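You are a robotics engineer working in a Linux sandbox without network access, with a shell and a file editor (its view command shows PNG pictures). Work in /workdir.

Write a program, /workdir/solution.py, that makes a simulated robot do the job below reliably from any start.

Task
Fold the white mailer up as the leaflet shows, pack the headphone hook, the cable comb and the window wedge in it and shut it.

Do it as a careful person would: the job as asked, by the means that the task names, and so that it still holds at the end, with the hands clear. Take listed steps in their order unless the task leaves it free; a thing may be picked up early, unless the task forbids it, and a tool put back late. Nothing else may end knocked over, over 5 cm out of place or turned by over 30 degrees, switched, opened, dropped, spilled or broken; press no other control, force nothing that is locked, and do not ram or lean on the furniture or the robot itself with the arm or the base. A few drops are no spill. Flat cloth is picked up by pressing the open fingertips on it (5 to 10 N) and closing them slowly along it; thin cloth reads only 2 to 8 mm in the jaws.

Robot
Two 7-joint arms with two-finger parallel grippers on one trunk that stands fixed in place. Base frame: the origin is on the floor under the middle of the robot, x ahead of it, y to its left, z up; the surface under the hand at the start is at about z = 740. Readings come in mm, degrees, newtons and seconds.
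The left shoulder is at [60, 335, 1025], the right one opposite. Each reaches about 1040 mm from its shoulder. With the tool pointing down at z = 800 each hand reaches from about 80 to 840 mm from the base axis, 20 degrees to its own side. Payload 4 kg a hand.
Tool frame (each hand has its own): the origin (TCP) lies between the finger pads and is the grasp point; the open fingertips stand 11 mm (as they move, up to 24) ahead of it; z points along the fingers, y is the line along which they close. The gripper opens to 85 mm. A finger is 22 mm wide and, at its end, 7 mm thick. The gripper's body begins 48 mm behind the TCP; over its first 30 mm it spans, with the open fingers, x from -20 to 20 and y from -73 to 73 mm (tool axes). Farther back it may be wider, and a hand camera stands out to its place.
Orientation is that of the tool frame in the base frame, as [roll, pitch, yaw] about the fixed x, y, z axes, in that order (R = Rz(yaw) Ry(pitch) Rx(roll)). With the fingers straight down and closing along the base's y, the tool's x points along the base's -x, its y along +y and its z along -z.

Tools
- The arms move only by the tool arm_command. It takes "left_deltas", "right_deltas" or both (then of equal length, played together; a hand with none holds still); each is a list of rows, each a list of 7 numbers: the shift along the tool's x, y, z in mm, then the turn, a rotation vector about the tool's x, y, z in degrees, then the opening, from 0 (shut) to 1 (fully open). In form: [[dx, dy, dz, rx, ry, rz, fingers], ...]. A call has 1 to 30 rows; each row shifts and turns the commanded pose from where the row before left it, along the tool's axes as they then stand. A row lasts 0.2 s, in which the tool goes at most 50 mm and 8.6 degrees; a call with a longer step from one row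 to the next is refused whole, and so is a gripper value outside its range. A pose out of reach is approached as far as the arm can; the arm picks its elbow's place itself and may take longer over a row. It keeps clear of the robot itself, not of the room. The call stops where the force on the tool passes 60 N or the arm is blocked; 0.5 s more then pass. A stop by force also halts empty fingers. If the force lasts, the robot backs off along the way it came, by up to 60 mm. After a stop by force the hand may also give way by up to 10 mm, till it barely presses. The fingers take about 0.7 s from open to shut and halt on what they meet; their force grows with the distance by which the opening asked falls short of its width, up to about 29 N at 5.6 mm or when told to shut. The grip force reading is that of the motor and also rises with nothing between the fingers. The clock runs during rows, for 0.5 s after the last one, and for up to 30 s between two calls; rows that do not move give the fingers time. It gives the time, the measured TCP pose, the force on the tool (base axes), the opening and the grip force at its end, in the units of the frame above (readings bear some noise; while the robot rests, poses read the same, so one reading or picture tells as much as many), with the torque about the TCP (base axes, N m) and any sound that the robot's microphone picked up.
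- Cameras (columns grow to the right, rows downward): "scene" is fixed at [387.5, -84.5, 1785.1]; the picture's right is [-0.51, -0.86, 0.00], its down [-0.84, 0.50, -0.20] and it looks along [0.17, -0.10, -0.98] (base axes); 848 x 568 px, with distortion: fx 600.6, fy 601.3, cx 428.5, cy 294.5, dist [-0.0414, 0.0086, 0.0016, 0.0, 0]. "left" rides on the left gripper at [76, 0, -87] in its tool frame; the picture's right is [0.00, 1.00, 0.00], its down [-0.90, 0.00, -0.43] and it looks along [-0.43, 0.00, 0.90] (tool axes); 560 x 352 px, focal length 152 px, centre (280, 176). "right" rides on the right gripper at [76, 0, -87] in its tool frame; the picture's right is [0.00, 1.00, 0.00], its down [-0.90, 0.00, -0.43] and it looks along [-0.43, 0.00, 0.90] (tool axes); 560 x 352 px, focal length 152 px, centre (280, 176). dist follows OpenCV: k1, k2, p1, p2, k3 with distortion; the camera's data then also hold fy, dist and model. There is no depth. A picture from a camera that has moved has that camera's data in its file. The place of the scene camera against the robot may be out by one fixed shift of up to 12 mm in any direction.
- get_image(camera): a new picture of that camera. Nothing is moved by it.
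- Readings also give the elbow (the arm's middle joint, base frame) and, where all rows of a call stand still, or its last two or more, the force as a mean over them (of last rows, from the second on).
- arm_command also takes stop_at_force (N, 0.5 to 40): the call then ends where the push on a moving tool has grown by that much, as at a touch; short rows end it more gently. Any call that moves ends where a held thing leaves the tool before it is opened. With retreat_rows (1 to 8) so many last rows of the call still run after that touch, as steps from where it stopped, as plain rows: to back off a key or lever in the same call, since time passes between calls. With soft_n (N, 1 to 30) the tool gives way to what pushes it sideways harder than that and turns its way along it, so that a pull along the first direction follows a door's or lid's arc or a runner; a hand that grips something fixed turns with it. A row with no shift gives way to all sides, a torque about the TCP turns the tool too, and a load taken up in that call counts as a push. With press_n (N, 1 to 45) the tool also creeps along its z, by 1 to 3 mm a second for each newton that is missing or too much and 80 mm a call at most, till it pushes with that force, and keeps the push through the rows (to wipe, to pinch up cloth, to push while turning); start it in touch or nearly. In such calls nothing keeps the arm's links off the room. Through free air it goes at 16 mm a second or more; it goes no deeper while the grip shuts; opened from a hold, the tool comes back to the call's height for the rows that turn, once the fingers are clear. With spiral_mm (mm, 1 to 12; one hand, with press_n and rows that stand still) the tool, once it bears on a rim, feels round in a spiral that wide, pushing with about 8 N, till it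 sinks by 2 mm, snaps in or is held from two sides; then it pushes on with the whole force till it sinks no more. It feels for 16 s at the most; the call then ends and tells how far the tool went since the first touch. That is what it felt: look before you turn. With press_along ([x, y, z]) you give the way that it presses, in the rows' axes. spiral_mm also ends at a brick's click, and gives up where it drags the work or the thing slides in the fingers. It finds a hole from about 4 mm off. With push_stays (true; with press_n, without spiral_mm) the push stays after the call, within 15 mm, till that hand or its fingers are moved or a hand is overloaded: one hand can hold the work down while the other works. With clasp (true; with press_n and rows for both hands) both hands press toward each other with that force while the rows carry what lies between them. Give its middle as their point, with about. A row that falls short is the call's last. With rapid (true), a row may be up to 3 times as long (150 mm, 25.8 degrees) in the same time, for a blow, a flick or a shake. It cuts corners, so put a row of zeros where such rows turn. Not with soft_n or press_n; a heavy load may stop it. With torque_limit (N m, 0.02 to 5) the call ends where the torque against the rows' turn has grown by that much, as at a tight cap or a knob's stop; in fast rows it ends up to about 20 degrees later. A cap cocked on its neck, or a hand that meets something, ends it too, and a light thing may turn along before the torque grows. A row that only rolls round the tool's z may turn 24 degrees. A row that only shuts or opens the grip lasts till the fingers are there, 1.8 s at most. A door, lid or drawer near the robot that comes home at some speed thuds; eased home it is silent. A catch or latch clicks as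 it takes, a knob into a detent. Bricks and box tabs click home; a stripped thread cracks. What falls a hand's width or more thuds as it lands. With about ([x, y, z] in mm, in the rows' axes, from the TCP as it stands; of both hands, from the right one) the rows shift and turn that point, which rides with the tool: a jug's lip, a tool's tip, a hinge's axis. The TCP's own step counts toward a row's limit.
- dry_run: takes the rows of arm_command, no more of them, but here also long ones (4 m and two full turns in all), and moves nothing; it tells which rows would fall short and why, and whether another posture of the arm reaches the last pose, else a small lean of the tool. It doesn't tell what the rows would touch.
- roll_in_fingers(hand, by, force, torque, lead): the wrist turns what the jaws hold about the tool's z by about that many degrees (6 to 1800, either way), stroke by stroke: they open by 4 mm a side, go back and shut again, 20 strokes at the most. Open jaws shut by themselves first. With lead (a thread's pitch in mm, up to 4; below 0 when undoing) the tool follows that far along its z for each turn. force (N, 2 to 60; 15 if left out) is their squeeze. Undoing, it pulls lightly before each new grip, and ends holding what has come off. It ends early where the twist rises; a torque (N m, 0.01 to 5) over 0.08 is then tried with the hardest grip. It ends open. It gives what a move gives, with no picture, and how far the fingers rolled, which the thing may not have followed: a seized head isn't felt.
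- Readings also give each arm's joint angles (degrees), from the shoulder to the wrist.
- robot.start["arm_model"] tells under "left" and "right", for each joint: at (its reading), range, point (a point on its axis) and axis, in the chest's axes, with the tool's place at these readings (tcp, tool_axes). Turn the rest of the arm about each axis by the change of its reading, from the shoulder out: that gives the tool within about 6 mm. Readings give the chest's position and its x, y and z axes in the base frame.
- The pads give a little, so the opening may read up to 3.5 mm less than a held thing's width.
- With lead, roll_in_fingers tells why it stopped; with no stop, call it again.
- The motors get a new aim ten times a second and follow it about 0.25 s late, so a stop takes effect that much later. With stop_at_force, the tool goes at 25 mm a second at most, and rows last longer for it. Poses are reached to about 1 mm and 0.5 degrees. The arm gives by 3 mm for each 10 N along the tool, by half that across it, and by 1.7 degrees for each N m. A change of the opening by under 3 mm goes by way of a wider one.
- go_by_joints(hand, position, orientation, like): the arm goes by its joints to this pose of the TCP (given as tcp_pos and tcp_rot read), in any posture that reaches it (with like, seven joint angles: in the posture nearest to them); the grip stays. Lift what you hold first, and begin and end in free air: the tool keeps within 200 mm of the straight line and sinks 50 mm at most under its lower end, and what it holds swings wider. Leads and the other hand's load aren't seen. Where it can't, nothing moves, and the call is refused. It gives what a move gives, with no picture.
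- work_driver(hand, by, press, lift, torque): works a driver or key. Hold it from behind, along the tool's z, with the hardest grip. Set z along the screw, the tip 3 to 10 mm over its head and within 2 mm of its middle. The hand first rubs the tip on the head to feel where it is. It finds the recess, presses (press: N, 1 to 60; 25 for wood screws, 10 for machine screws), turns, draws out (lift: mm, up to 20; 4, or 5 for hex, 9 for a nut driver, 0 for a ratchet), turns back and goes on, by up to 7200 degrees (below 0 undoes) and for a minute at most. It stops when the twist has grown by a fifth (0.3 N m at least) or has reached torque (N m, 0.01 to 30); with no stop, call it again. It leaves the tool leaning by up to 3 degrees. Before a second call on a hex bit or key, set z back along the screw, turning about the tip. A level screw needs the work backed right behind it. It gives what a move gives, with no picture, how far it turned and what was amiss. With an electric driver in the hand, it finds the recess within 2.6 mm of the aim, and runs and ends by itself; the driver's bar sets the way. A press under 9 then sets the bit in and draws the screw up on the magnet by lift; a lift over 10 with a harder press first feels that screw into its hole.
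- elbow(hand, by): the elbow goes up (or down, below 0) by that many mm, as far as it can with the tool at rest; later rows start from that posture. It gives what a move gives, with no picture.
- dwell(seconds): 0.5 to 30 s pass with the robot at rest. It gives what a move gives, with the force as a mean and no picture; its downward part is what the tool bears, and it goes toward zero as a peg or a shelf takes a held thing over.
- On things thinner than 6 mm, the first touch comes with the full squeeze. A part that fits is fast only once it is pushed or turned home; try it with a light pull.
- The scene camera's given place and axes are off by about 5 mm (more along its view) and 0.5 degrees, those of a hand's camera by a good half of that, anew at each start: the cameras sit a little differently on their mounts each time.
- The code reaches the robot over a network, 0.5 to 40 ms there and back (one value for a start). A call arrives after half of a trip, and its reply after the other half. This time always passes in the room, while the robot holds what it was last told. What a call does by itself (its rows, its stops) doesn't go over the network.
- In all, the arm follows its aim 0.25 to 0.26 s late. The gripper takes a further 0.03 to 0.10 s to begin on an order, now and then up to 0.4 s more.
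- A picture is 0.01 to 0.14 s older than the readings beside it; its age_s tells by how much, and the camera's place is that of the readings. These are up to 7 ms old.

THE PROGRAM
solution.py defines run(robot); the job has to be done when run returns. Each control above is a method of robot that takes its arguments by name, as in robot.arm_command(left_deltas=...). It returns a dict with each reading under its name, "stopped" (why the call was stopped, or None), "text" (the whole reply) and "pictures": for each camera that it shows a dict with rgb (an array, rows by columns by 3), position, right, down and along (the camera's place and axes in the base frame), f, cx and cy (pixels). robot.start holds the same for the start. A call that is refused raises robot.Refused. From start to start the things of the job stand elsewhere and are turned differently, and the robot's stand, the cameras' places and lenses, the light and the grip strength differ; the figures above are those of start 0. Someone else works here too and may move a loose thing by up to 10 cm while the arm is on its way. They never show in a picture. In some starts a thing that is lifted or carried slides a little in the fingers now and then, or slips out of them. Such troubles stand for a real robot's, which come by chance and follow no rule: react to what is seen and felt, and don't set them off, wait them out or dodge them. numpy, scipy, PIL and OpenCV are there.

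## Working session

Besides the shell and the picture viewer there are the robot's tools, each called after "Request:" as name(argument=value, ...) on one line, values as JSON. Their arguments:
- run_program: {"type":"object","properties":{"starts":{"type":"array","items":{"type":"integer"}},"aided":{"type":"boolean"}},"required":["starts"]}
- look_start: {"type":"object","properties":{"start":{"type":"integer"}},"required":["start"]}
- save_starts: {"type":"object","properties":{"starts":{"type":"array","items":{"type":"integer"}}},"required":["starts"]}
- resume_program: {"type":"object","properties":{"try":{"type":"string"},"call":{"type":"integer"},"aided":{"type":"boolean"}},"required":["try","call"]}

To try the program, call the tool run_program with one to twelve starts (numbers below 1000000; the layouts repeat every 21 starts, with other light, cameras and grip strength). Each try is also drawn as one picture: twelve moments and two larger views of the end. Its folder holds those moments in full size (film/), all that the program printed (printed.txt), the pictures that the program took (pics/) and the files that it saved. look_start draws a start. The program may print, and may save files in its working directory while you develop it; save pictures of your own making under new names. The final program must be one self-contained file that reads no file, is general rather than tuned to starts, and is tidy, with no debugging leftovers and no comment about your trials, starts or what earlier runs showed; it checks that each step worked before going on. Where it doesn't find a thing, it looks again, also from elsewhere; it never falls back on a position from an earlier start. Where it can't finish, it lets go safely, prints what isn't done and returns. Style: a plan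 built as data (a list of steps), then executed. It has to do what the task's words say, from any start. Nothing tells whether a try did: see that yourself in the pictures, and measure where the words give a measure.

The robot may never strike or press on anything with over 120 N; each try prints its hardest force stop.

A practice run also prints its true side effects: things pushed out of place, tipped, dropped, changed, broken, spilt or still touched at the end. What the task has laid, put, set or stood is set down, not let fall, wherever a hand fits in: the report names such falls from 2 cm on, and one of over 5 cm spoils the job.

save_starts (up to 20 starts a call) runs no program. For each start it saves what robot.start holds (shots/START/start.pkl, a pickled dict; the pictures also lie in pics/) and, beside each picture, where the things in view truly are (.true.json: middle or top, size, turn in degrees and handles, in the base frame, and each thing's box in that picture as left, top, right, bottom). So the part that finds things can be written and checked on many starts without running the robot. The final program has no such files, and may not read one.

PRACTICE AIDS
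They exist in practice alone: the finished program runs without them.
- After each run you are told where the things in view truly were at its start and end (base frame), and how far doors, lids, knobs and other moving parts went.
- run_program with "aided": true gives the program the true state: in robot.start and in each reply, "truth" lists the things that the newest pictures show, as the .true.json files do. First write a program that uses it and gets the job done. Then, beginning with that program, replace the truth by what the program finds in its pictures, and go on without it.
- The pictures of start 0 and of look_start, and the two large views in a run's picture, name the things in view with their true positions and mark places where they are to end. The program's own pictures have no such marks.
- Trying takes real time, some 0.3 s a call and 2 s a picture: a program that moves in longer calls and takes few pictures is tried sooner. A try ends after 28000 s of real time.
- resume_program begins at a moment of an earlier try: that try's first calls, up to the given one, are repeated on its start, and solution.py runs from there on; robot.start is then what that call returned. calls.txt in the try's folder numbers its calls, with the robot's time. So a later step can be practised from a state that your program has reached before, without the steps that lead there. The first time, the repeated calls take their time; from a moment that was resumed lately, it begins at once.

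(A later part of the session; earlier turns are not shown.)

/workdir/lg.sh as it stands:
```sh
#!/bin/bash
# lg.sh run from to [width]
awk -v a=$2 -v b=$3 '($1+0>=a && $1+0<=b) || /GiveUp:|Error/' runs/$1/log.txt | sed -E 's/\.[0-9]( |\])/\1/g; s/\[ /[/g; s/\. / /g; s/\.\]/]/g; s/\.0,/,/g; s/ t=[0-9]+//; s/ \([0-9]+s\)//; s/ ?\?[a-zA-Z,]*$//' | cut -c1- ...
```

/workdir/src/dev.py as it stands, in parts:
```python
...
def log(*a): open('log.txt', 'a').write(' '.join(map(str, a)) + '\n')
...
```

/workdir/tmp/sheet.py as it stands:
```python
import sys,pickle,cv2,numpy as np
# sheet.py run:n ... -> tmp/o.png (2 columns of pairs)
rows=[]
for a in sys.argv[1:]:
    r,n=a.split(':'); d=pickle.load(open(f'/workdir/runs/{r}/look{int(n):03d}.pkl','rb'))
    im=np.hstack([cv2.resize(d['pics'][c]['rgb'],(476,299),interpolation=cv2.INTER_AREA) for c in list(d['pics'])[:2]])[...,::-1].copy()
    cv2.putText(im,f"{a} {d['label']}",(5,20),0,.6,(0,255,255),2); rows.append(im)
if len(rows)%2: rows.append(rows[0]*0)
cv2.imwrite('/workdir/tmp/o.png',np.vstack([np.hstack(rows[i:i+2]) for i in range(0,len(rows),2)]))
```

Request:
run_program(starts=[9,10,5,8,12,17], aided=true)

```text
start 9: the program ran to its end; ended at 618 s after 528 calls; force stops 0; side effects: none; picture: runs/047_start9/film.png
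truly, at the start (base frame, mm): white mailer middle [506.0, 53.0, 741.0], turned -90.0 degrees; headphone hook middle [598.0, -248.0, 748.0], turned 156.0 degrees; white mailer inside top [510.0, 53.0, 743.0], turned -90.0 degrees; cable comb middle [725.0, 258.0, 748.0], turned -5.0 degrees; window wedge middle [635.0, -130.0, 748.0], turned 28.0 degrees; white mailer left front ear middle [419.0, 168.0, 741.0], turned to -0.0 degrees (shut 90.0, open 0.0); white mailer right inner wall middle [507.0, -141.0, 741.0], turned to 0.0 degrees (shut 90.0, open 0.0); white mailer left outer wall middle [505.0, 178.0, 741.0], turned to -0.0 degrees (shut 90.0, open 0.0); white mailer front wall middle [418.0, 53.0, 741.0], turned to 0.0 degrees (shut 90.0, open 0.0); white mailer left wall top middle [505.0, 213.0, 741.0], turned to 0.0 degrees (shut 90.0, open 0.0); white mailer right wall top middle [507.0, -107.0, 741.0], turned to 0.0 degrees (shut 90.0, open 0.0); white mailer left inner wall middle [505.0, 247.0, 741.0], turned to 0.0 degrees (shut 90.0, open 0.0); white mailer right outer wall middle [507.0, -72.0, 741.0], turned to -0.0 degrees (shut 90.0, open 0.0); white mailer left back ear middle [592.0, 169.0, 741.0], turned to 0.0 degrees (shut 90.0, open 0.0); white mailer right front ear middle [420.0, -62.0, 741.0], turned to -0.0 degrees (shut 90.0, open 0.0); white mailer back wall middle [594.0, 54.0, 741.0], turned to -0.0 degrees (shut 90.0, open 0.0)
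truly, at the end (base frame, mm): headphone hook middle [558.0, -59.0, 751.0], turned -179.0 degrees; white mailer right wall top middle [557.0, -100.0, 804.0], turned to 90.7 degrees (shut 90.0, open 0.0); white mailer left wall top middle [558.0, 80.0, 804.0], turned to 92.1 degrees (shut 90.0, open 0.0); white mailer right outer wall middle [557.0, -104.0, 773.0], turned to 89.6 degrees (shut 90.0, open 0.0); white mailer right inner wall middle [557.0, -97.0, 773.0], turned to 88.7 degrees (shut 90.0, open 0.0); white mailer left outer wall middle [558.0, 83.0, 773.0], turned to 89.6 degrees (shut 90.0, open 0.0); white mailer left lid wing middle [558.0, 69.0, 781.0], turned to 98.1 degrees (shut 90.0, open 0.0); white mailer left inner wall middle [558.0, 76.0, 773.0], turned to 87.3 degrees (shut 90.0, open 0.0); white mailer lid middle [558.0, -10.0, 804.0], turned to 89.4 degrees (shut 90.0, open 0.0); white mailer tuck flap middle [504.0, -10.0, 775.0], turned to 90.0 degrees (shut 90.0, open 0.0); white mailer front wall middle [500.0, -10.0, 773.0], turned to 87.0 degrees (shut 90.0, open 0.0); white mailer back wall middle [614.0, -10.0, 773.0], turned to 91.2 degrees (shut 90.0, open 0.0)
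truly, parts that move: white mailer left front ear turns from 90 (shut) to 0 (open) degrees: -0 at the start, -3 to 161.3 on the way, 89.5 at the end; white mailer right inner wall turns from 90 (shut) to 0 (open) degrees: 0 at the start, 0 to 120.1 on the way, 88.7 at the end; white mailer left outer wall turns from 90 (shut) to 0 (open) degrees: -0 at the start, -0 to 90.4 on the way, 89.6 at the end; white mailer front wall turns from 90 (shut) to 0 (open) degrees: 0 at the start, 0 to 136.1 on the way, 87 at the end; white mailer left wall top turns from 90 (shut) to 0 (open) degrees: 0 at the start, -1.3 to 93.7 on the way, 92.1 at the end; white mailer right wall top turns from 90 (shut) to 0 (open) degrees: 0 at the start, 0 to 90.9 on the way, 90.7 at the end; white mailer left inner wall turns from 90 (shut) to 0 (open) degrees: 0 at the start, 0 to 109.4 on the way, 87.3 at the end; white mailer right outer wall turns from 90 (shut) to 0 (open) degrees: -0 at the start, -0.1 to 90.4 on the way, 89.6 at the end

start 10: the program ran to its end; ended at 682 s after 549 calls; force stops 0; side effects: none; picture: runs/047_start10/film.png
truly, at the start (base frame, mm): white mailer middle [498.0, -157.0, 741.0], turned -75.0 degrees; headphone hook middle [715.0, -377.0, 748.0], turned -25.0 degrees; white mailer inside top [502.0, -156.0, 743.0], turned -75.0 degrees; cable comb middle [672.0, 113.0, 748.0], turned 21.0 degrees; window wedge middle [787.0, -270.0, 748.0], turned -8.0 degrees; white mailer left inner wall middle [448.0, 31.0, 741.0], turned to 0.0 degrees (shut 90.0, open 0.0); white mailer left wall top middle [457.0, -3.0, 741.0], turned to 0.0 degrees (shut 90.0, open 0.0); white mailer right inner wall middle [549.0, -344.0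, 741.0], turned to 0.0 degrees (shut 90.0, open 0.0); white mailer right front ear middle [444.0, -290.0, 741.0], turned to -0.0 degrees (shut 90.0, open 0.0); white mailer right wall top middle [540.0, -311.0, 741.0], turned to 0.0 degrees (shut 90.0, open 0.0); white mailer left outer wall middle [466.0, -36.0, 741.0], turned to -0.0 degrees (shut 90.0, open 0.0); white mailer right outer wall middle [531.0, -278.0, 741.0], turned to -0.0 degrees (shut 90.0, open 0.0); white mailer left back ear middle [552.0, -23.0, 741.0], turned to 0.0 degrees (shut 90.0, open 0.0); white mailer left front ear middle [385.0, -68.0, 741.0], turned to -0.0 degrees (shut 90.0, open 0.0); white mailer left lid wing middle [640.0, -10.0, 741.0], turned to 0.0 degrees (shut 90.0, open 0.0); white mailer right back ear middle [612.0, -245.0, 741.0], turned to 0.0 degrees (shut 90.0, open 0.0)
truly, at the end (base frame, mm): white mailer middle [553.0, -26.0, 741.0], turned -93.0 degrees; headphone hook middle [550.0, -78.0, 751.0], turned -3.0 degrees; white mailer inside top [557.0, -26.0, 743.0], turned -93.0 degrees; cable comb middle [557.0, 31.0, 751.0], turned -3.0 degrees; window wedge middle [554.0, -12.0, 751.0], turned 8.0 degrees; white mailer right lid wing middle [584.0, -106.0, 860.0], turned to 99.3 degrees (shut 90.0, open 0.0); white mailer left wall top middle [558.0, 64.0, 804.0], turned to 93.3 degrees (shut 90.0, open 0.0); white mailer right wall top middle [548.0, -116.0, 805.0], turned to 89.7 degrees (shut 90.0, open 0.0); white mailer left lid wing middle [636.0, 66.0, 859.0], turned to -50.2 degrees (shut 90.0, open 0.0); white mailer left outer wall middle [559.0, 67.0, 773.0], turned to 89.6 degrees (shut 90.0, open 0.0); white mailer right outer wall middle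 [548.0, -120.0, 773.0], turned to 89.5 degrees (shut 90.0, open 0.0); white mailer right inner wall middle [548.0, -112.0, 774.0], turned to 89.7 degrees (shut 90.0, open 0.0); white mailer left inner wall middle [558.0, 60.0, 773.0], turned to 86.1 degrees (shut 90.0, open 0.0); white mailer tuck flap middle [589.0, -28.0, 929.0], turned to 59.8 degrees (shut 90.0, open 0.0); white mailer lid middle [612.0, -30.0, 859.0], turned to -0.2 degrees (shut 90.0, open 0.0); white mailer front wall middle [496.0, -23.0, 773.0], turned to 89.0 degrees (shut 90.0, open 0.0)
truly, parts that move: white mailer left inner wall turns from 90 (shut) to 0 (open) degrees: 0 at the start, 0 to 108.9 on the way, 86.1 at the end; white mailer left wall top turns from 90 (shut) to 0 (open) degrees: 0 at the start, -0.1 to 98.5 on the way, 93.3 at the end; white mailer right inner wall turns from 90 (shut) to 0 (open) degrees: 0 at the start, 0 to 122 on the way, 89.7 at the end; white mailer right front ear turns from 90 (shut) to 0 (open) degrees: -0 at the start, -2.9 to 158.1 on the way, 89.5 at the end; white mailer right wall top turns from 90 (shut) to 0 (open) degrees: 0 at the start, -1.2 to 92.5 on the way, 89.7 at the end; white mailer left outer wall turns from 90 (shut) to 0 (open) degrees: -0 at the start, -0.3 to 90.4 on the way, 89.6 at the end; white mailer right outer wall turns from 90 (shut) to 0 (open) degrees: -0 at the start, -0.1 to 90.4 on the way, 89.5 at the end; white mailer left back ear turns from 90 (shut) to 0 (open) degrees: 0 at the start, -27.8 to 156.9 on the way, 90 at the end

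start 5: the program ran to its end; ended at 676 s after 529 calls; force stops 0; side effects: none; picture: runs/047_start5/film.png
truly, at the start (base frame, mm): white mailer middle [557.0, -41.0, 741.0], turned -62.0 degrees; headphone hook middle [557.0, -318.0, 748.0], turned -71.0 degrees; white mailer inside top [561.0, -39.0, 743.0], turned -62.0 degrees; cable comb middle [747.0, 212.0, 748.0], turned -49.0 degrees; window wedge middle [684.0, -424.0, 748.0], turned -52.0 degrees; white mailer left inner wall middle [466.0, 131.0, 741.0], turned to 0.0 degrees (shut 90.0, open 0.0); white mailer left wall top middle [482.0, 100.0, 741.0], turned to 0.0 degrees (shut 90.0, open 0.0); white mailer left back ear middle [580.0, 101.0, 741.0], turned to 0.0 degrees (shut 90.0, open 0.0); white mailer left outer wall middle [499.0, 70.0, 741.0], turned to -0.0 degrees (shut 90.0, open 0.0); white mailer left lid wing middle [663.0, 134.0, 741.0], turned to 0.0 degrees (shut 90.0, open 0.0); white mailer left front ear middle [427.0, 20.0, 741.0], turned to -0.0 degrees (shut 90.0, open 0.0); white mailer right front ear middle [534.0, -183.0, 741.0], turned to -0.0 degrees (shut 90.0, open 0.0); white mailer back wall middle [635.0, 0.0, 741.0], turned to -0.0 degrees (shut 90.0, open 0.0); white mailer right inner wall middle [648.0, -213.0, 741.0], turned to 0.0 degrees (shut 90.0, open 0.0); white mailer lid middle [711.0, 40.0, 741.0], turned to -0.0 degrees (shut 90.0, open 0.0); white mailer right wall top middle [632.0, -182.0, 741.0], turned to 0.0 degrees (shut 90.0, open 0.0)
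truly, at the end (base frame, mm): white mailer middle [553.0, -21.0, 741.0], turned -87.0 degrees; white mailer right wall top middle [558.0, -111.0, 804.0], turned to 94.8 degrees (shut 90.0, open 0.0); white mailer left wall top middle [548.0, 69.0, 804.0], turned to 93.2 degrees (shut 90.0, open 0.0); white mailer right outer wall middle [558.0, -115.0, 773.0], turned to 89.6 degrees (shut 90.0, open 0.0); white mailer left outer wall middle [548.0, 72.0, 773.0], turned to 89.6 degrees (shut 90.0, open 0.0); white mailer left lid wing middle [549.0, 60.0, 779.0], turned to 92.3 degrees (shut 90.0, open 0.0); white mailer right lid wing middle [558.0, -101.0, 779.0], turned to 95.1 degrees (shut 90.0, open 0.0); white mailer right inner wall middle [558.0, -108.0, 773.0], turned to 84.6 degrees (shut 90.0, open 0.0); white mailer left inner wall middle [548.0, 65.0, 773.0], turned to 86.1 degrees (shut 90.0, open 0.0); white mailer lid middle [553.0, -21.0, 803.0], turned to 90.7 degrees (shut 90.0, open 0.0); white mailer front wall middle [496.0, -24.0, 773.0], turned to 88.7 degrees (shut 90.0, open 0.0); white mailer tuck flap middle [499.0, -24.0, 773.0], turned to 88.9 degrees (shut 90.0, open 0.0); white mailer back wall middle [609.0, -18.0, 773.0], turned to 91.2 degrees (shut 90.0, open 0.0)
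truly, parts that move: white mailer left inner wall turns from 90 (shut) to 0 (open) degrees: 0 at the start, 0 to 109.2 on the way, 86.1 at the end; white mailer left wall top turns from 90 (shut) to 0 (open) degrees: 0 at the start, 0 to 94.6 on the way, 93.2 at the end; white mailer left back ear turns from 90 (shut) to 0 (open) degrees: 0 at the start, -27.8 to 160.5 on the way, 89.5 at the end; white mailer left outer wall turns from 90 (shut) to 0 (open) degrees: -0 at the start, -0.1 to 90.4 on the way, 89.6 at the end; white mailer left lid wing turns from 90 (shut) to 0 (open) degrees: 0 at the start, 0 to 157 on the way, 92.3 at the end; white mailer left front ear turns from 90 (shut) to 0 (open) degrees: -0 at the start, -1.9 to 159.5 on the way, 89.5 at the end; white mailer right front ear turns from 90 (shut) to 0 (open) degrees: -0 at the start, -1.9 to 157.2 on the way, 89.5 at the end; white mailer back wall turns from 90 (shut) to 0 (open) degrees: -0 at the start, -0.3 to 147.7 on the way, 91.2 at the end

start 8: the program ran to its end; ended at 638 s after 549 calls; force stops 0; side effects: od mailer flap is still touched; picture: runs/047_start8/film.png
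truly, at the start (base frame, mm): white mailer middle [634.0, 8.0, 741.0], turned 74.0 degrees; headphone hook middle [572.0, -291.0, 748.0], turned -46.0 degrees; white mailer inside top [631.0, 9.0, 743.0], turned 74.0 degrees; cable comb middle [572.0, 311.0, 748.0], turned 18.0 degrees; window wedge middle [713.0, -199.0, 748.0], turned 47.0 degrees; white mailer right lid wing middle [496.0, 158.0, 741.0], turned to 0.0 degrees (shut 90.0, open 0.0); white mailer right back ear middle [583.0, 143.0, 741.0], turned to 0.0 degrees (shut 90.0, open 0.0); white mailer left inner wall middle [580.0, -178.0, 741.0], turned to 0.0 degrees (shut 90.0, open 0.0); white mailer left wall top middle [590.0, -145.0, 741.0], turned to 0.0 degrees (shut 90.0, open 0.0); white mailer lid middle [467.0, 57.0, 741.0], turned to -0.0 degrees (shut 90.0, open 0.0); white mailer left back ear middle [519.0, -78.0, 741.0], turned to 0.0 degrees (shut 90.0, open 0.0); white mailer tuck flap middle [388.0, 80.0, 741.0], turned to -0.0 degrees (shut 90.0, open 0.0); white mailer left outer wall middle [599.0, -112.0, 741.0], turned to -0.0 degrees (shut 90.0, open 0.0); white mailer right wall top middle [679.0, 162.0, 741.0], turned to 0.0 degrees (shut 90.0, open 0.0); white mailer back wall middle [550.0, 33.0, 741.0], turned to -0.0 degrees (shut 90.0, open 0.0); white mailer right outer wall middle [669.0, 128.0, 741.0], turned to -0.0 degrees (shut 90.0, open 0.0)
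truly, at the end (base frame, mm): white mailer middle [522.0, -151.0, 741.0], turned -103.0 degrees; headphone hook middle [511.0, -197.0, 751.0], turned -13.0 degrees; white mailer inside top [526.0, -151.0, 743.0], turned -103.0 degrees; cable comb middle [536.0, -94.0, 751.0], turned -13.0 degrees; window wedge middle [523.0, -148.0, 751.0], turned 177.0 degrees; white mailer tuck flap middle [527.0, -152.0, 913.0], turned to 72.8 degrees (shut 90.0, open 0.0); white mailer right lid wing middle [543.0, -263.0, 858.0], turned to 0.7 degrees (shut 90.0, open 0.0); white mailer lid middle [566.0, -160.0, 858.0], turned to 14.0 degrees (shut 90.0, open 0.0); white mailer right wall top middle [502.0, -239.0, 805.0], turned to 88.3 degrees (shut 90.0, open 0.0); white mailer right inner wall middle [503.0, -235.0, 774.0], turned to 91.0 degrees (shut 90.0, open 0.0); white mailer right outer wall middle [502.0, -242.0, 773.0], turned to 89.6 degrees (shut 90.0, open 0.0); white mailer left lid wing middle [562.0, -74.0, 853.0], turned to 87.2 degrees (shut 90.0, open 0.0); white mailer front wall middle [467.0, -138.0, 773.0], turned to 89.7 degrees (shut 90.0, open 0.0); white mailer back wall middle [578.0, -163.0, 773.0], turned to 89.0 degrees (shut 90.0, open 0.0); white mailer left wall top middle [542.0, -62.0, 805.0], turned to 90.3 degrees (shut 90.0, open 0.0); white mailer left inner wall middle [541.0, -66.0, 773.0], turned to 89.0 degrees (shut 90.0, open 0.0)
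truly, parts that move: white mailer right lid wing turns from 90 (shut) to 0 (open) degrees: 0 at the start, 0 to 3.6 on the way, 0.7 at the end; white mailer right back ear turns from 90 (shut) to 0 (open) degrees: 0 at the start, -35.4 to 156.9 on the way, 89.5 at the end; white mailer left inner wall turns from 90 (shut) to 0 (open) degrees: 0 at the start, 0 to 109.6 on the way, 89 at the end; white mailer left wall top turns from 90 (shut) to 0 (open) degrees: 0 at the start, -1.2 to 92.2 on the way, 90.3 at the end; white mailer lid turns from 90 (shut) to 0 (open) degrees: -0 at the start, -27.3 to 15.6 on the way, 14 at the end; white mailer left back ear turns from 90 (shut) to 0 (open) degrees: 0 at the start, -35.4 to 159.2 on the way, 89.5 at the end; white mailer tuck flap turns from 90 (shut) to 0 (open) degrees: -0 at the start, -0 to 109.6 on the way, 72.8 at the end; white mailer left outer wall turns from 90 (shut) to 0 (open) degrees: -0 at the start, -0.1 to 90.4 on the way, 89.5 at the end

start 12: the program ran to its end; ended at 526 s after 446 calls; force stops 0; side effects: none; picture: runs/047_start12/film.png
truly, at the start (base frame, mm): white mailer middle [428.0, -5.0, 741.0], turned -81.0 degrees; headphone hook middle [621.0, -182.0, 748.0], turned 178.0 degrees; white mailer inside top [432.0, -4.0, 743.0], turned -81.0 degrees; cable comb middle [664.0, 193.0, 748.0], turned -92.0 degrees; window wedge middle [427.0, -323.0, 748.0], turned 177.0 degrees; white mailer left back ear middle [496.0, 122.0, 741.0], turned to 0.0 degrees (shut 90.0, open 0.0); white mailer left lid wing middle [585.0, 125.0, 741.0], turned to 0.0 degrees (shut 90.0, open 0.0); white mailer left wall top middle [404.0, 153.0, 741.0], turned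 to 0.0 degrees (shut 90.0, open 0.0); white mailer left outer wall middle [409.0, 118.0, 741.0], turned to -0.0 degrees (shut 90.0, open 0.0); white mailer left inner wall middle [399.0, 187.0, 741.0], turned to 0.0 degrees (shut 90.0, open 0.0); white mailer back wall middle [515.0, 8.0, 741.0], turned to -0.0 degrees (shut 90.0, open 0.0); white mailer lid middle [601.0, 21.0, 741.0], turned to -0.0 degrees (shut 90.0, open 0.0); white mailer right inner wall middle [457.0, -197.0, 741.0], turned to 0.0 degrees (shut 90.0, open 0.0); white mailer right wall top middle [452.0, -163.0, 741.0], turned to 0.0 degrees (shut 90.0, open 0.0); white mailer tuck flap middle [682.0, 34.0, 741.0], turned to -0.0 degrees (shut 90.0, open 0.0); white mailer left front ear middle [325.0, 96.0, 741.0], turned to -0.0 degrees (shut 90.0, open 0.0)
truly, at the end (base frame, mm): white mailer middle [522.0, -144.0, 741.0], turned -79.0 degrees; headphone hook middle [527.0, -192.0, 751.0], turned -168.0 degrees; white mailer inside top [526.0, -143.0, 743.0], turned -79.0 degrees; cable comb middle [510.0, -90.0, 751.0], turned -171.0 degrees; window wedge middle [518.0, -144.0, 751.0], turned -159.0 degrees; white mailer tuck flap middle [506.0, -147.0, 919.0], turned to 26.4 degrees (shut 90.0, open 0.0); white mailer right lid wing middle [573.0, -241.0, 854.0], turned to -1.1 degrees (shut 90.0, open 0.0); white mailer right wall top middle [540.0, -233.0, 804.0], turned to 90.6 degrees (shut 90.0, open 0.0); white mailer lid middle [552.0, -138.0, 854.0], turned to 25.5 degrees (shut 90.0, open 0.0); white mailer right inner wall middle [539.0, -229.0, 773.0], turned to 88.7 degrees (shut 90.0, open 0.0); white mailer right outer wall middle [540.0, -236.0, 773.0], turned to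 89.6 degrees (shut 90.0, open 0.0); white mailer front wall middle [467.0, -155.0, 773.0], turned to 89.7 degrees (shut 90.0, open 0.0); white mailer back wall middle [577.0, -133.0, 773.0], turned to 91.2 degrees (shut 90.0, open 0.0); white mailer left lid wing middle [529.0, -36.0, 852.0], turned to 9.0 degrees (shut 90.0, open 0.0); white mailer left wall top middle [505.0, -55.0, 804.0], turned to 93.4 degrees (shut 90.0, open 0.0); white mailer left inner wall middle [506.0, -59.0, 773.0], turned to 86.0 degrees (shut 90.0, open 0.0)
truly, parts that move: white mailer left back ear turns from 90 (shut) to 0 (open) degrees: 0 at the start, -31.7 to 157.4 on the way, 89.5 at the end; white mailer left lid wing turns from 90 (shut) to 0 (open) degrees: 0 at the start, 0 to 33.3 on the way, 9 at the end; white mailer left wall top turns from 90 (shut) to 0 (open) degrees: 0 at the start, 0 to 97.7 on the way, 93.4 at the end; white mailer left outer wall turns from 90 (shut) to 0 (open) degrees: -0 at the start, -0.2 to 90.4 on the way, 89.6 at the end; white mailer left inner wall turns from 90 (shut) to 0 (open) degrees: 0 at the start, 0 to 99.4 on the way, 86 at the end; white mailer back wall turns from 90 (shut) to 0 (open) degrees: -0 at the start, -0.2 to 149.2 on the way, 91.2 at the end; white mailer lid turns from 90 (shut) to 0 (open) degrees: -0 at the start, -21.7 to 50.8 on the way, 25.5 at the end; white mailer right inner wall turns from 90 (shut) to 0 (open) degrees: 0 at the start, 0 to 122.5 on the way, 88.7 at the end

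start 17: the program ran to its end; ended at 300 s after 266 calls; force stops 0; side effects: none; picture: runs/047_start17/film.png
truly, at the start (base frame, mm): white mailer middle [576.0, -19.0, 741.0], turned -107.0 degrees; headphone hook middle [632.0, -395.0, 748.0], turned -97.0 degrees; white mailer inside top [580.0, -20.0, 743.0], turned -107.0 degrees; cable comb middle [601.0, 286.0, 748.0], turned 123.0 degrees; window wedge middle [856.0, -304.0, 748.0], turned 117.0 degrees; white mailer left front ear middle [526.0, 116.0, 741.0], turned to -0.0 degrees (shut 90.0, open 0.0); white mailer right inner wall middle [521.0, -205.0, 741.0], turned to 0.0 degrees (shut 90.0, open 0.0); white mailer left inner wall middle [632.0, 167.0, 741.0], turned to 0.0 degrees (shut 90.0, open 0.0); white mailer left wall top middle [622.0, 134.0, 741.0], turned to 0.0 degrees (shut 90.0, open 0.0); white mailer left outer wall middle [612.0, 101.0, 741.0], turned to -0.0 degrees (shut 90.0, open 0.0); white mailer right wall top middle [530.0, -172.0, 741.0], turned to 0.0 degrees (shut 90.0, open 0.0); white mailer right outer wall middle [540.0, -138.0, 741.0], turned to -0.0 degrees (shut 90.0, open 0.0); white mailer front wall middle [492.0, 6.0, 741.0], turned to 0.0 degrees (shut 90.0, open 0.0); white mailer right front ear middle [460.0, -104.0, 741.0], turned to -0.0 degrees (shut 90.0, open 0.0); white mailer right back ear middle [626.0, -154.0, 741.0], turned to 0.0 degrees (shut 90.0, open 0.0); white mailer left back ear middle [692.0, 66.0, 741.0], turned to 0.0 degrees (shut 90.0, open 0.0)
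truly, at the end (base frame, mm): white mailer middle [520.0, -3.0, 741.0], turned -105.0 degrees; headphone hook middle [632.0, -395.0, 748.0], turned -97.0 degrees; white mailer inside top [524.0, -4.0, 743.0], turned -105.0 degrees; cable comb middle [620.0, 390.0, 748.0], turned 0.0 degrees; window wedge middle [680.0, -510.0, 748.0], turned 99.0 degrees; white mailer left front ear middle [482.0, 126.0, 768.0], turned to -0.9 degrees (shut 90.0, open 0.0); white mailer right front ear middle [423.0, -96.0, 768.0], turned to -1.2 degrees (shut 90.0, open 0.0); white mailer right inner wall middle [471.0, -191.0, 742.0], turned to 0.3 degrees (shut 90.0, open 0.0); white mailer left inner wall middle [570.0, 185.0, 742.0], turned to 1.1 degrees (shut 90.0, open 0.0); white mailer left wall top middle [561.0, 152.0, 742.0], turned to -1.2 degrees (shut 90.0, open 0.0); white mailer right wall top middle [480.0, -157.0, 742.0], turned to 0.2 degrees (shut 90.0, open 0.0); white mailer left outer wall middle [552.0, 118.0, 742.0], turned to 0.1 degrees (shut 90.0, open 0.0); white mailer right outer wall middle [489.0, -124.0, 742.0], turned to 0.0 degrees (shut 90.0, open 0.0); white mailer right lid wing middle [597.0, -130.0, 850.0], turned to 21.6 degrees (shut 90.0, open 0.0); white mailer right back ear middle [543.0, -102.0, 780.0], turned to 88.8 degrees (shut 90.0, open 0.0); white mailer left lid wing middle [657.0, 70.0, 845.0], turned to 0.9 degrees (shut 90.0, open 0.0)
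truly, parts that move: white mailer left front ear turns from 90 (shut) to 0 (open) degrees: -0 at the start, -1.9 to -0 on the way, -0.9 at the end; white mailer right inner wall turns from 90 (shut) to 0 (open) degrees: 0 at the start, 0 to 0.4 on the way, 0.3 at the end; white mailer left inner wall turns from 90 (shut) to 0 (open) degrees: 0 at the start, 0 to 7.1 on the way, 1.1 at the end; white mailer left wall top turns from 90 (shut) to 0 (open) degrees: 0 at the start, -1.2 to 8.2 on the way, -1.2 at the end; white mailer left outer wall turns from 90 (shut) to 0 (open) degrees: -0 at the start, -0 to 2.6 on the way, 0.1 at the end; white mailer right wall top turns from 90 (shut) to 0 (open) degrees: 0 at the start, 0 to 0.5 on the way, 0.2 at the end; white mailer right outer wall turns from 90 (shut) to 0 (open) degrees: -0 at the start, -0.4 to 0.3 on the way, 0 at the end; white mailer front wall turns from 90 (shut) to 0 (open) degrees: 0 at the start, 0 to 135.4 on the way, 63.5 at the end
```

```bash
cd /workdir; cat > st.sh <<'E'
#!/bin/bash
for d in runs/$1_*; do echo "== ${d#runs/}"; grep -E "PRINT|FAILED|DONE|Error" $d/log.txt | sed 's/ PRINT//' | cut -c1-${2:-130}; done
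E
chmod +x st.sh; ./st.sh 047; cut -c1-150 tmp/fake.txt | grep -E "short|arms|low|Not|:.*the" 
```

```text
== 047_start10
41 get the cable comb out of the way: the cable comb has moved
152 fold the back wall up: a pose is out of reach
156 clearing the hands: a pose is out of reach
482 fold the left wing: the wing L panel stands at only -47 degrees
504 fold the left wing: the wing L panel stands at only -49 degrees
526 fold the left wing: the wing L panel stands at only -50 degrees
548 fold the left wing: the wing L panel stands at only -50 degrees
549 FAILED fold the left wing
== 047_start12
426 fold the tuck flap: the hand met something: stopped in row 16 (right hand): the arm was blocked (upper arm on something outsid
432 fold the tuck flap: the mailer is not seen where it should be
437 fold the tuck flap: the mailer is not seen where it should be
442 fold the tuck flap: the mailer is not seen where it should be
446 FAILED fold the tuck flap
== 047_start17
131 fold the back wall up: a pose is out of reach
132 clearing the hands: a pose is out of reach
179 slide the mailer between the hands: something is in the way of the fingers
187 slide the mailer between the hands: something is in the way of the fingers
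217 fold the right ears in: a pose is out of reach
218 clearing the hands: a pose is out of reach
231 fold the right ears in: a pose is out of reach
246 fold the right ears in: a pose is out of reach
261 fold the right ears in: a pose is out of reach
266 FAILED fold the right ears in
== 047_start5
137 fold the back wall up: a pose is out of reach
141 clearing the hands: a pose is out of reach
496 shut the lid: the lid panel stands at only 74 degrees
529 DONE
== 047_start8
36 get the headphone hook out of the way: the headphone hook has moved
39 clearing the hands: a pose is out of reach
247 fold the back wall up: a pose is out of reach
251 clearing the hands: a pose is out of reach
531 fold the tuck flap: the hand met something: stopped in row 16 (right hand): the arm was blocked (upper arm on something outsid
537 fold the tuck flap: the mailer is not seen where it should be
542 fold the tuck flap: the mailer is not seen where it should be
547 fold the tuck flap: the mailer is not seen where it should be
549 FAILED fold the tuck flap
== 047_start9
232 raise the left wall: the outer L panel stands at only -3 degrees
528 DONE
11 t=477  [take: joint=1(l7@1245)] [fold_ears: joint=3(l7@985)] [press_wall: joint=0(l7@1336)] [fold_tuck: low=33(@1361)] hook>[ 683 -390] comb>[683 3
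12 t=491  [take: joint=3(l7@1245)] [fold_ears: joint=0(l7@985)] [press_wall: joint=0(l7@1336)] [fold_tuck: low=31(@1361)] hook>[ 626 -390] comb>[680 3
18 t=490  [fold_ears: joint=0(l7@985)] [press_wall: joint=0(l7@1336)] [fold_tuck: low=35(@1361)] hook>[ 626 -390] comb>[620 390] wedge>[ 673 -510]
```

```bash
cd /workdir; grep -E "LOOK|PEEK|CAL" runs/047_start9/log.txt | sed -E 's/ z74[12] tilt0//; s/\[ +/[/g; s/ +/ /g; s/\| \[[^]]*\]/|/' | cut -c1-150
```

```text
3 CAL [504.1 54.2 -89.7] q0.82 err[-1.9 1.2 0.3]
15 CAL [506.3 53.2 -89.6] q0.89 err[0.3 0.2 0.4]
18 LOOK find_mailer | q0.88 err[0.5 0.3 0.4] (24s)
95 LOOK lift_front | q0.88 err[0.4 0.3 0.3] (136s)
108 LOOK lift_front F=20 | q0.91 err[-0.3 0.1 0.2] (175s)
117 LOOK fold_front F=89/79 | q0.58 err[-0.3 0.1 0.1] (210s)
124 LOOK slide | q0.54 err[-0.1 0.2 0.3] (231s)
128 PEEK tilted F=89 tL=8 iL=7 | err[-1.1 -7.8 0.3] z790 tilt18
137 LOOK lift_back F=78/68 B=17 L=4 wR=34 | q0.65 err[0.1 -0.1 0.1] (267s)
140 PEEK back up F=68 B=80 L=-19 tL=4 wR=30 | err[-6.9 -4.1 -6.9] z754 tilt6
145 LOOK lift_back F=67 B=33 L=-5 wR=16 | q0.78 err[0.1 -0.4 -0.1] (285s)
151 PEEK back over B=148 beL=-28 beR=-28 wR=16 | err[0.1 -0.4 -0.1]
156 LOOK fold_back F=66? B=86? L=-4? beR=-12 wR=15 beL=-12 | q0.73 err[-0.3 0.1 0. ] (337s)
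163 LOOK slide B=82 L=-6 wR=15 | q0.60 err[0.8 0.8 -0.1] (360s)
168 LOOK make_room F=79 B=81? L=-5? wR=16 | q0.59 err[0.5 0.9 -0.2] (369s)
174 LOOK spread_walls F=73 B=65 L=-5 wR=16? | q0.51 err[0.6 -0. 0.2] (382s)
191 LOOK fold_ears F=75? B=64? L=-5? feR=88 beR=89 wR=15 | q0.58 err[-0.4 0.1 0.4] (449s)
197 LOOK spread_walls F=69 B=63 L=-5 wR=15 | q0.64 err[-0.4 0.2 0.4] (460s)
214 LOOK fold_ears F=69 B=64? L=-5? wR=15 feL=92 beL=87 | q0.59 err[0.4 0.5 0.2] (520s)
220 LOOK slide B=67 L=-7 wR=15 | q0.60 err[0.7 -0. 0.1] (546s)
226 PEEK tilted F=77 B=68 wR=16 | err[2.7 6. -0.9] z758 tilt14
232 LOOK raise_side B=71 L=-8? wR=16? tL=7/1 iL=7/1 | q0.57 err[0.9 1. -0. ] (582s)
240 LOOK carry_out F=88/80 B=71? L=-7? wR=16 oL=-3/1 tL=6/1 iL=6/1 | q0.55 err[0.1 0.5 -0.2] (596s)
246 LOOK slide B=72 L=-8 wR=16 oL=-3 tL=5? iL=5/1 | q0.58 err[0.4 0.6 -0.4] (621s)
252 PEEK tilted F=78 B=71 oR=5 wR=16 | err[2.4 5.6 -0.4] z769 tilt14
258 LOOK raise_side B=74 L=-8? wR=16? oL=96/90 tL=6 iL=6 | q0.46 err[1.3 0.4 0.2] (652s)
265 LOOK lean_side F=79 B=72? L=-6? wR=16 oL=45 | q0.57 err[0.1 0.3 0.4] (671s)
271 LOOK slide B=73 L=-6 wR=16? oL=45 | q0.54 err[0.8 0.2 0.4] (684s)
277 PEEK tilted F=88 B=73 oL=44 | err[-0.2 -1.8 0.4] z762 tilt12
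283 LOOK raise_side B=74? L=-7? oR=91 tR=7 iR=7 wR=15 oL=45 | q0.41 err[1. 0.6 -0.1] (717s)
288 PEEK half down F=90 B=73 oL=44 oR=89 tR=47 iR=88 | err[1. 0.6 -0.1]
294 LOOK leave_inner B=75 L=-7 oR=48? tR=59? iR=25? wR=16? oL=44 | q0.55 err[0.9 0.5 -0.4] (769s)
301 LOOK right_back_wall B=86 oR=47? tR=59? iR=26? wR=16? oL=44 | q0.53 err[1. -0. 0.6] (801s)
307 PEEK half down F=90 B=84 oL=44 oR=86 tR=54 iR=84 wR=16 | err[1. -0. -0.4]
312 PEEK squeezed F=90 B=84 oL=44 oR=90 tR=61 iR=119 wR=16 | err[-0. -1. -0.4]
324 LOOK close_side B=86? oR=88 wR=16 oL=44 | q0.60 err[0.3 0.5 0.5] (889s)
331 LOOK hold_side B=84 wR=16 oL=44? | q0.63 err[1.3 0.8 -0.1] z743 tilt2 (903s)
337 LOOK raise_side B=83? wR=16 oL=92 tL=7 iL=7 | q0.44 err[1. 0.5 0.2] z744 tilt2 (918s)
342 PEEK half down oL=90 tL=94 iL=42 oR=90 tR=90 iR=91 wR=14 | err[1. 0.5 0.2] z743 tilt2
347 PEEK squeezed B=85 oL=90 tL=71 iL=109 oR=90 tR=90 iR=91 wR=13 | err[1. 0.5 0.2] z743 tilt1
359 LOOK close_side B=85? wR=13 oL=88 | q0.51 err[1.3 -0. -0.2] (989s)
385 LOOK pack B=86? wR=12 | q0.50 err[1.2 -0.1 -0.2] (1021s)
410 LOOK pack B=86? L=-3? wR=12 | q0.46 err[1.5 -0.1 -0.3] (1054s)
439 LOOK pack B=86? L=-3? wR=11 | q0.44 err[1.4 -0. -0.3] (1094s)
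449 LOOK press_wall B=86 L=-3 wR=11? | q0.41 err[0.1 -0.1 -0.4] (1111s)
456 PEEK tuck over F=90 B=85 L=-9 T=110 oL=90 tL=93 iL=86 tR=88 wR=11 | err[-0.9 0.9 -0.4]
463 LOOK fold_tuck B=86? T=61 wR=11 | q0.39 err[0.5 0.6 0.4] (1157s)
470 LOOK press_wall B=86 T=61 wR=11? | q0.37 err[0.4 0.2 0.4] (1170s)
476 PEEK wing over L=-7 T=60 oL=90 tL=94 iL=86 oR=90 tR=88 iR=91 wR=172 | err[2.4 1.2 1.4]
481 LOOK fold_wing B=91? T=60 wR=99 | q0.34 err[1.2 0.2 -0.1] (1209s)
488 LOOK press_wall B=91 T=60 wR=98 | q0.33 err[1.4 0.3 -0. ] (1221s)
494 PEEK wing over L=-6 T=60 tL=93 iL=87 wL=171 oR=90 tR=89 iR=91 wR=99 | err[4.4 -0.7 -2. ]
499 LOOK fold_wing B=89? L=-3? T=61 wR=98 wL=98 | q0.32 err[0.9 0.1 -0.3] (1261s)
506 LOOK press_wall B=89 T=61 wR=98 wL=98 | q0.32 err[1.2 -0.4 -0.4] (1273s)
512 PEEK lid half down F=90 B=91 L=48 T=60 tL=92 iL=87 wL=98 oR=90 tR=88 iR=91 wR=99 | err[3.2 -1.4 -1.4]
515 PEEK tuck in F=90 L=52 T=116 tL=92 iL=87 wL=98 oR=90 tR=88 iR=91 wR=99 | err[2.2 -0.4 -0.4]
518 PEEK entered F=90 L=67 T=115 oL=90 tL=92 iL=87 wL=98 oR=90 tR=88 iR=91 wR=99 | err[0.2 -0.4 -0.4]
523 PEEK down F=87 L=90 T=90 tL=92 wL=98 oR=90 tR=91 iR=89 wR=126 | err[0.2 -0.4 -0.4]
528 LOOK shut_lid B=91 L=83/89 wR=98/126 wL=98 | q0.40 err[0.7 -0.4 -0.1] (1356s)
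```

```bash
cd /workdir; sed -i 's/s\/\\.0,\/,\/g;/s\/\\.0,\/,\/g; s\/ z74[12] tilt0\/\/; s\/ +\/ \/g;/' lg.sh; ./lg.sh 047_start10 131 158 190; echo; ./lg.sh 047_start17 124 135 190; echo; ./lg.sh 047_start9 133 141
```

```text
131 lift_back |+ [28 -0 40] e[-1 -0 0] F[-0 -0 -0] g0
132 lift_back |+ [29 1 12] e[-0 0 2] F[0 2 4] g0
133 lift_back |+ [30 1 6] e[-0 1 -4 ] F[3 -0 22] g0
136 LOOK lift_back F=70 B=14 wL=24 | [484 -29 -98] q0.86 err[-0 0 -0]
137 lift_back |- [-74 99 99] e[-8 5 -3] F[-9 5 -8] g0
139 PEEK back up F=70 B=83 L=-26 wL=32 | err[-4 4 7] z751 tilt5
140 lift_back |- [-64 162 29 ] e[1 -0 0] F[0 -0 0] g0
141 lift_back |+ [44 -16 96] e[-0 -0 -1] F[0 0 0] g0
144 LOOK lift_back F=88/70 B=35 L=-9 wL=14 | [488 -35 -109] q0.75 err[-0 -0 -0]
145 fold_back |+ [160 -2 18] e[0 1 -1] F[0 0 0] g85
146 fold_back |+ [160 -2 10] e[0 0 -9] F[5 -0 31 ] g86
147 fold_back |- [-69 11 41] e[-3 4 6] F[-3 5 7] g0
148 fold_back |+ [158 -4 10 ] e[-4 -1 13] F[3 -0 30] g86 |- [-68 10 39] e[-2 2 3] F[-3 3 5] g0
150 PEEK back over B=143 beL=-14 wL=-88 beR=-14 | err[5 -4 -2]
151 fold_back |- [-65 113 94] e[0 0 0] F[-0 0 -0] g0
152 fold_back |+ [160 -3 22] e[-52 75 -163 ] F[-0 0 0] g85 |- [-153 129 128] e[47 212 -51] F[0 -0 -0] g0 left hand out of reach, approached as far as the arm can: row 3 (row 3: joint 4 at it
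152 PRINT fold the back wall up: a pose is out of reach
153 draw_out |+ [151 -4 10] e[0 -0 16] F[1 -0 4] g0 stopped in row 3 (
154 draw_out |+ [204 -3 56 ] e[0 0 -1] F[-0 0 0] g28
155 draw_out |+ [204 -3 130] e[-0 -0 0] F[-0 0 0] g28
156 draw_out |- [-157 129 130] e[54 -9 -36] F[0 0 -0] g28 left hand out of reach, approached as far as the arm can: row 3 (row 3: joint 4 at its end (1 is at the shoulder); short by 21 mm an
156 PRINT clearing the hands: a pose is out of reach
157 stand_back |+ [214 -75 169] e[-0 -0 -0] F[0 -0 0] g0 |- [-215 -75 170] e[-0 -0 0] F[0 -0 -0] g0

124 lift_back |+ [66 162 31] e[0 0 2] F[0 0 -0] g0
125 lift_back |- [-48 -19 95] e[0 -4 -2] F[-0 -0 -0] g0
128 LOOK lift_back F=66 B=33 L=-5 wR=18 | [557 3 -75] q0.79 err[-0 -0 0]
129 fold_back |- [-159 -4 18] e[0 0 -1] F[0 -0 0] g85
130 fold_back |- [-159 -3 10] e[0 0 -9] F[-1 -3 30] g85
131 fold_back |+ [78 154 50] e[18 142 8] F[7 0 1] g0 right hand out of reach, approached as far as the arm can: row 2 (row 2: joint 4 at its end (1 is at the shoulder); short by 6 mm and 2 d
131 PRINT fold the back wall up: a pose is out of reach
132 draw_out |+ [91 151 59] e[-48 -1 -25] F[0 0 0] g28 right hand out of reach, approached as far as the arm can: row 4 (row 4: joint 4 at its end (1 is at the shoulder); short by 22 mm and 
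132 PRINT clearing the hands: a pose is out of reach
133 draw_out |- [-212 -3 42] e[-1 0 -13] F[-0 0 0] g85
134 draw_out |- [-214 -2 129] e[-1 0 -0] F[1 -0 -0] g85
135 stand_back |+ [216 -74 170] e[1 0 0] F[0 -0 0] g0 |- [-213 -77 170] e[1 -2 0] F[-1 -0 -0] g0

133 lift_back |- [-30 1 12] e[-0 1 2] F[-0 1 7] g0
134 lift_back |- [-30 2 5] e[-0 2 -4] F[-3 -3 21] g0
137 LOOK lift_back F=78/68 B=17 L=4 wR=34 | [502 22 -86] q0.65 err[0 -0 0]
138 lift_back |+ [72 100 102] e[6 6 -1] F[9 5 -8 ] g0
140 PEEK back up F=68 B=80 L=-19 tL=4 wR=30 | err[-6 -4 -6] z754 tilt6
141 lift_back |+ [66 163 32] e[0 0 3] F[-0 0 1] g0
```

```bash
cd /workdir; python3 tmp/sheet.py 047_start9:137 047_start9:140 047_start9:226 047_start9:252 047_start9:518 047_start9:523
```

```text
(no output)
```

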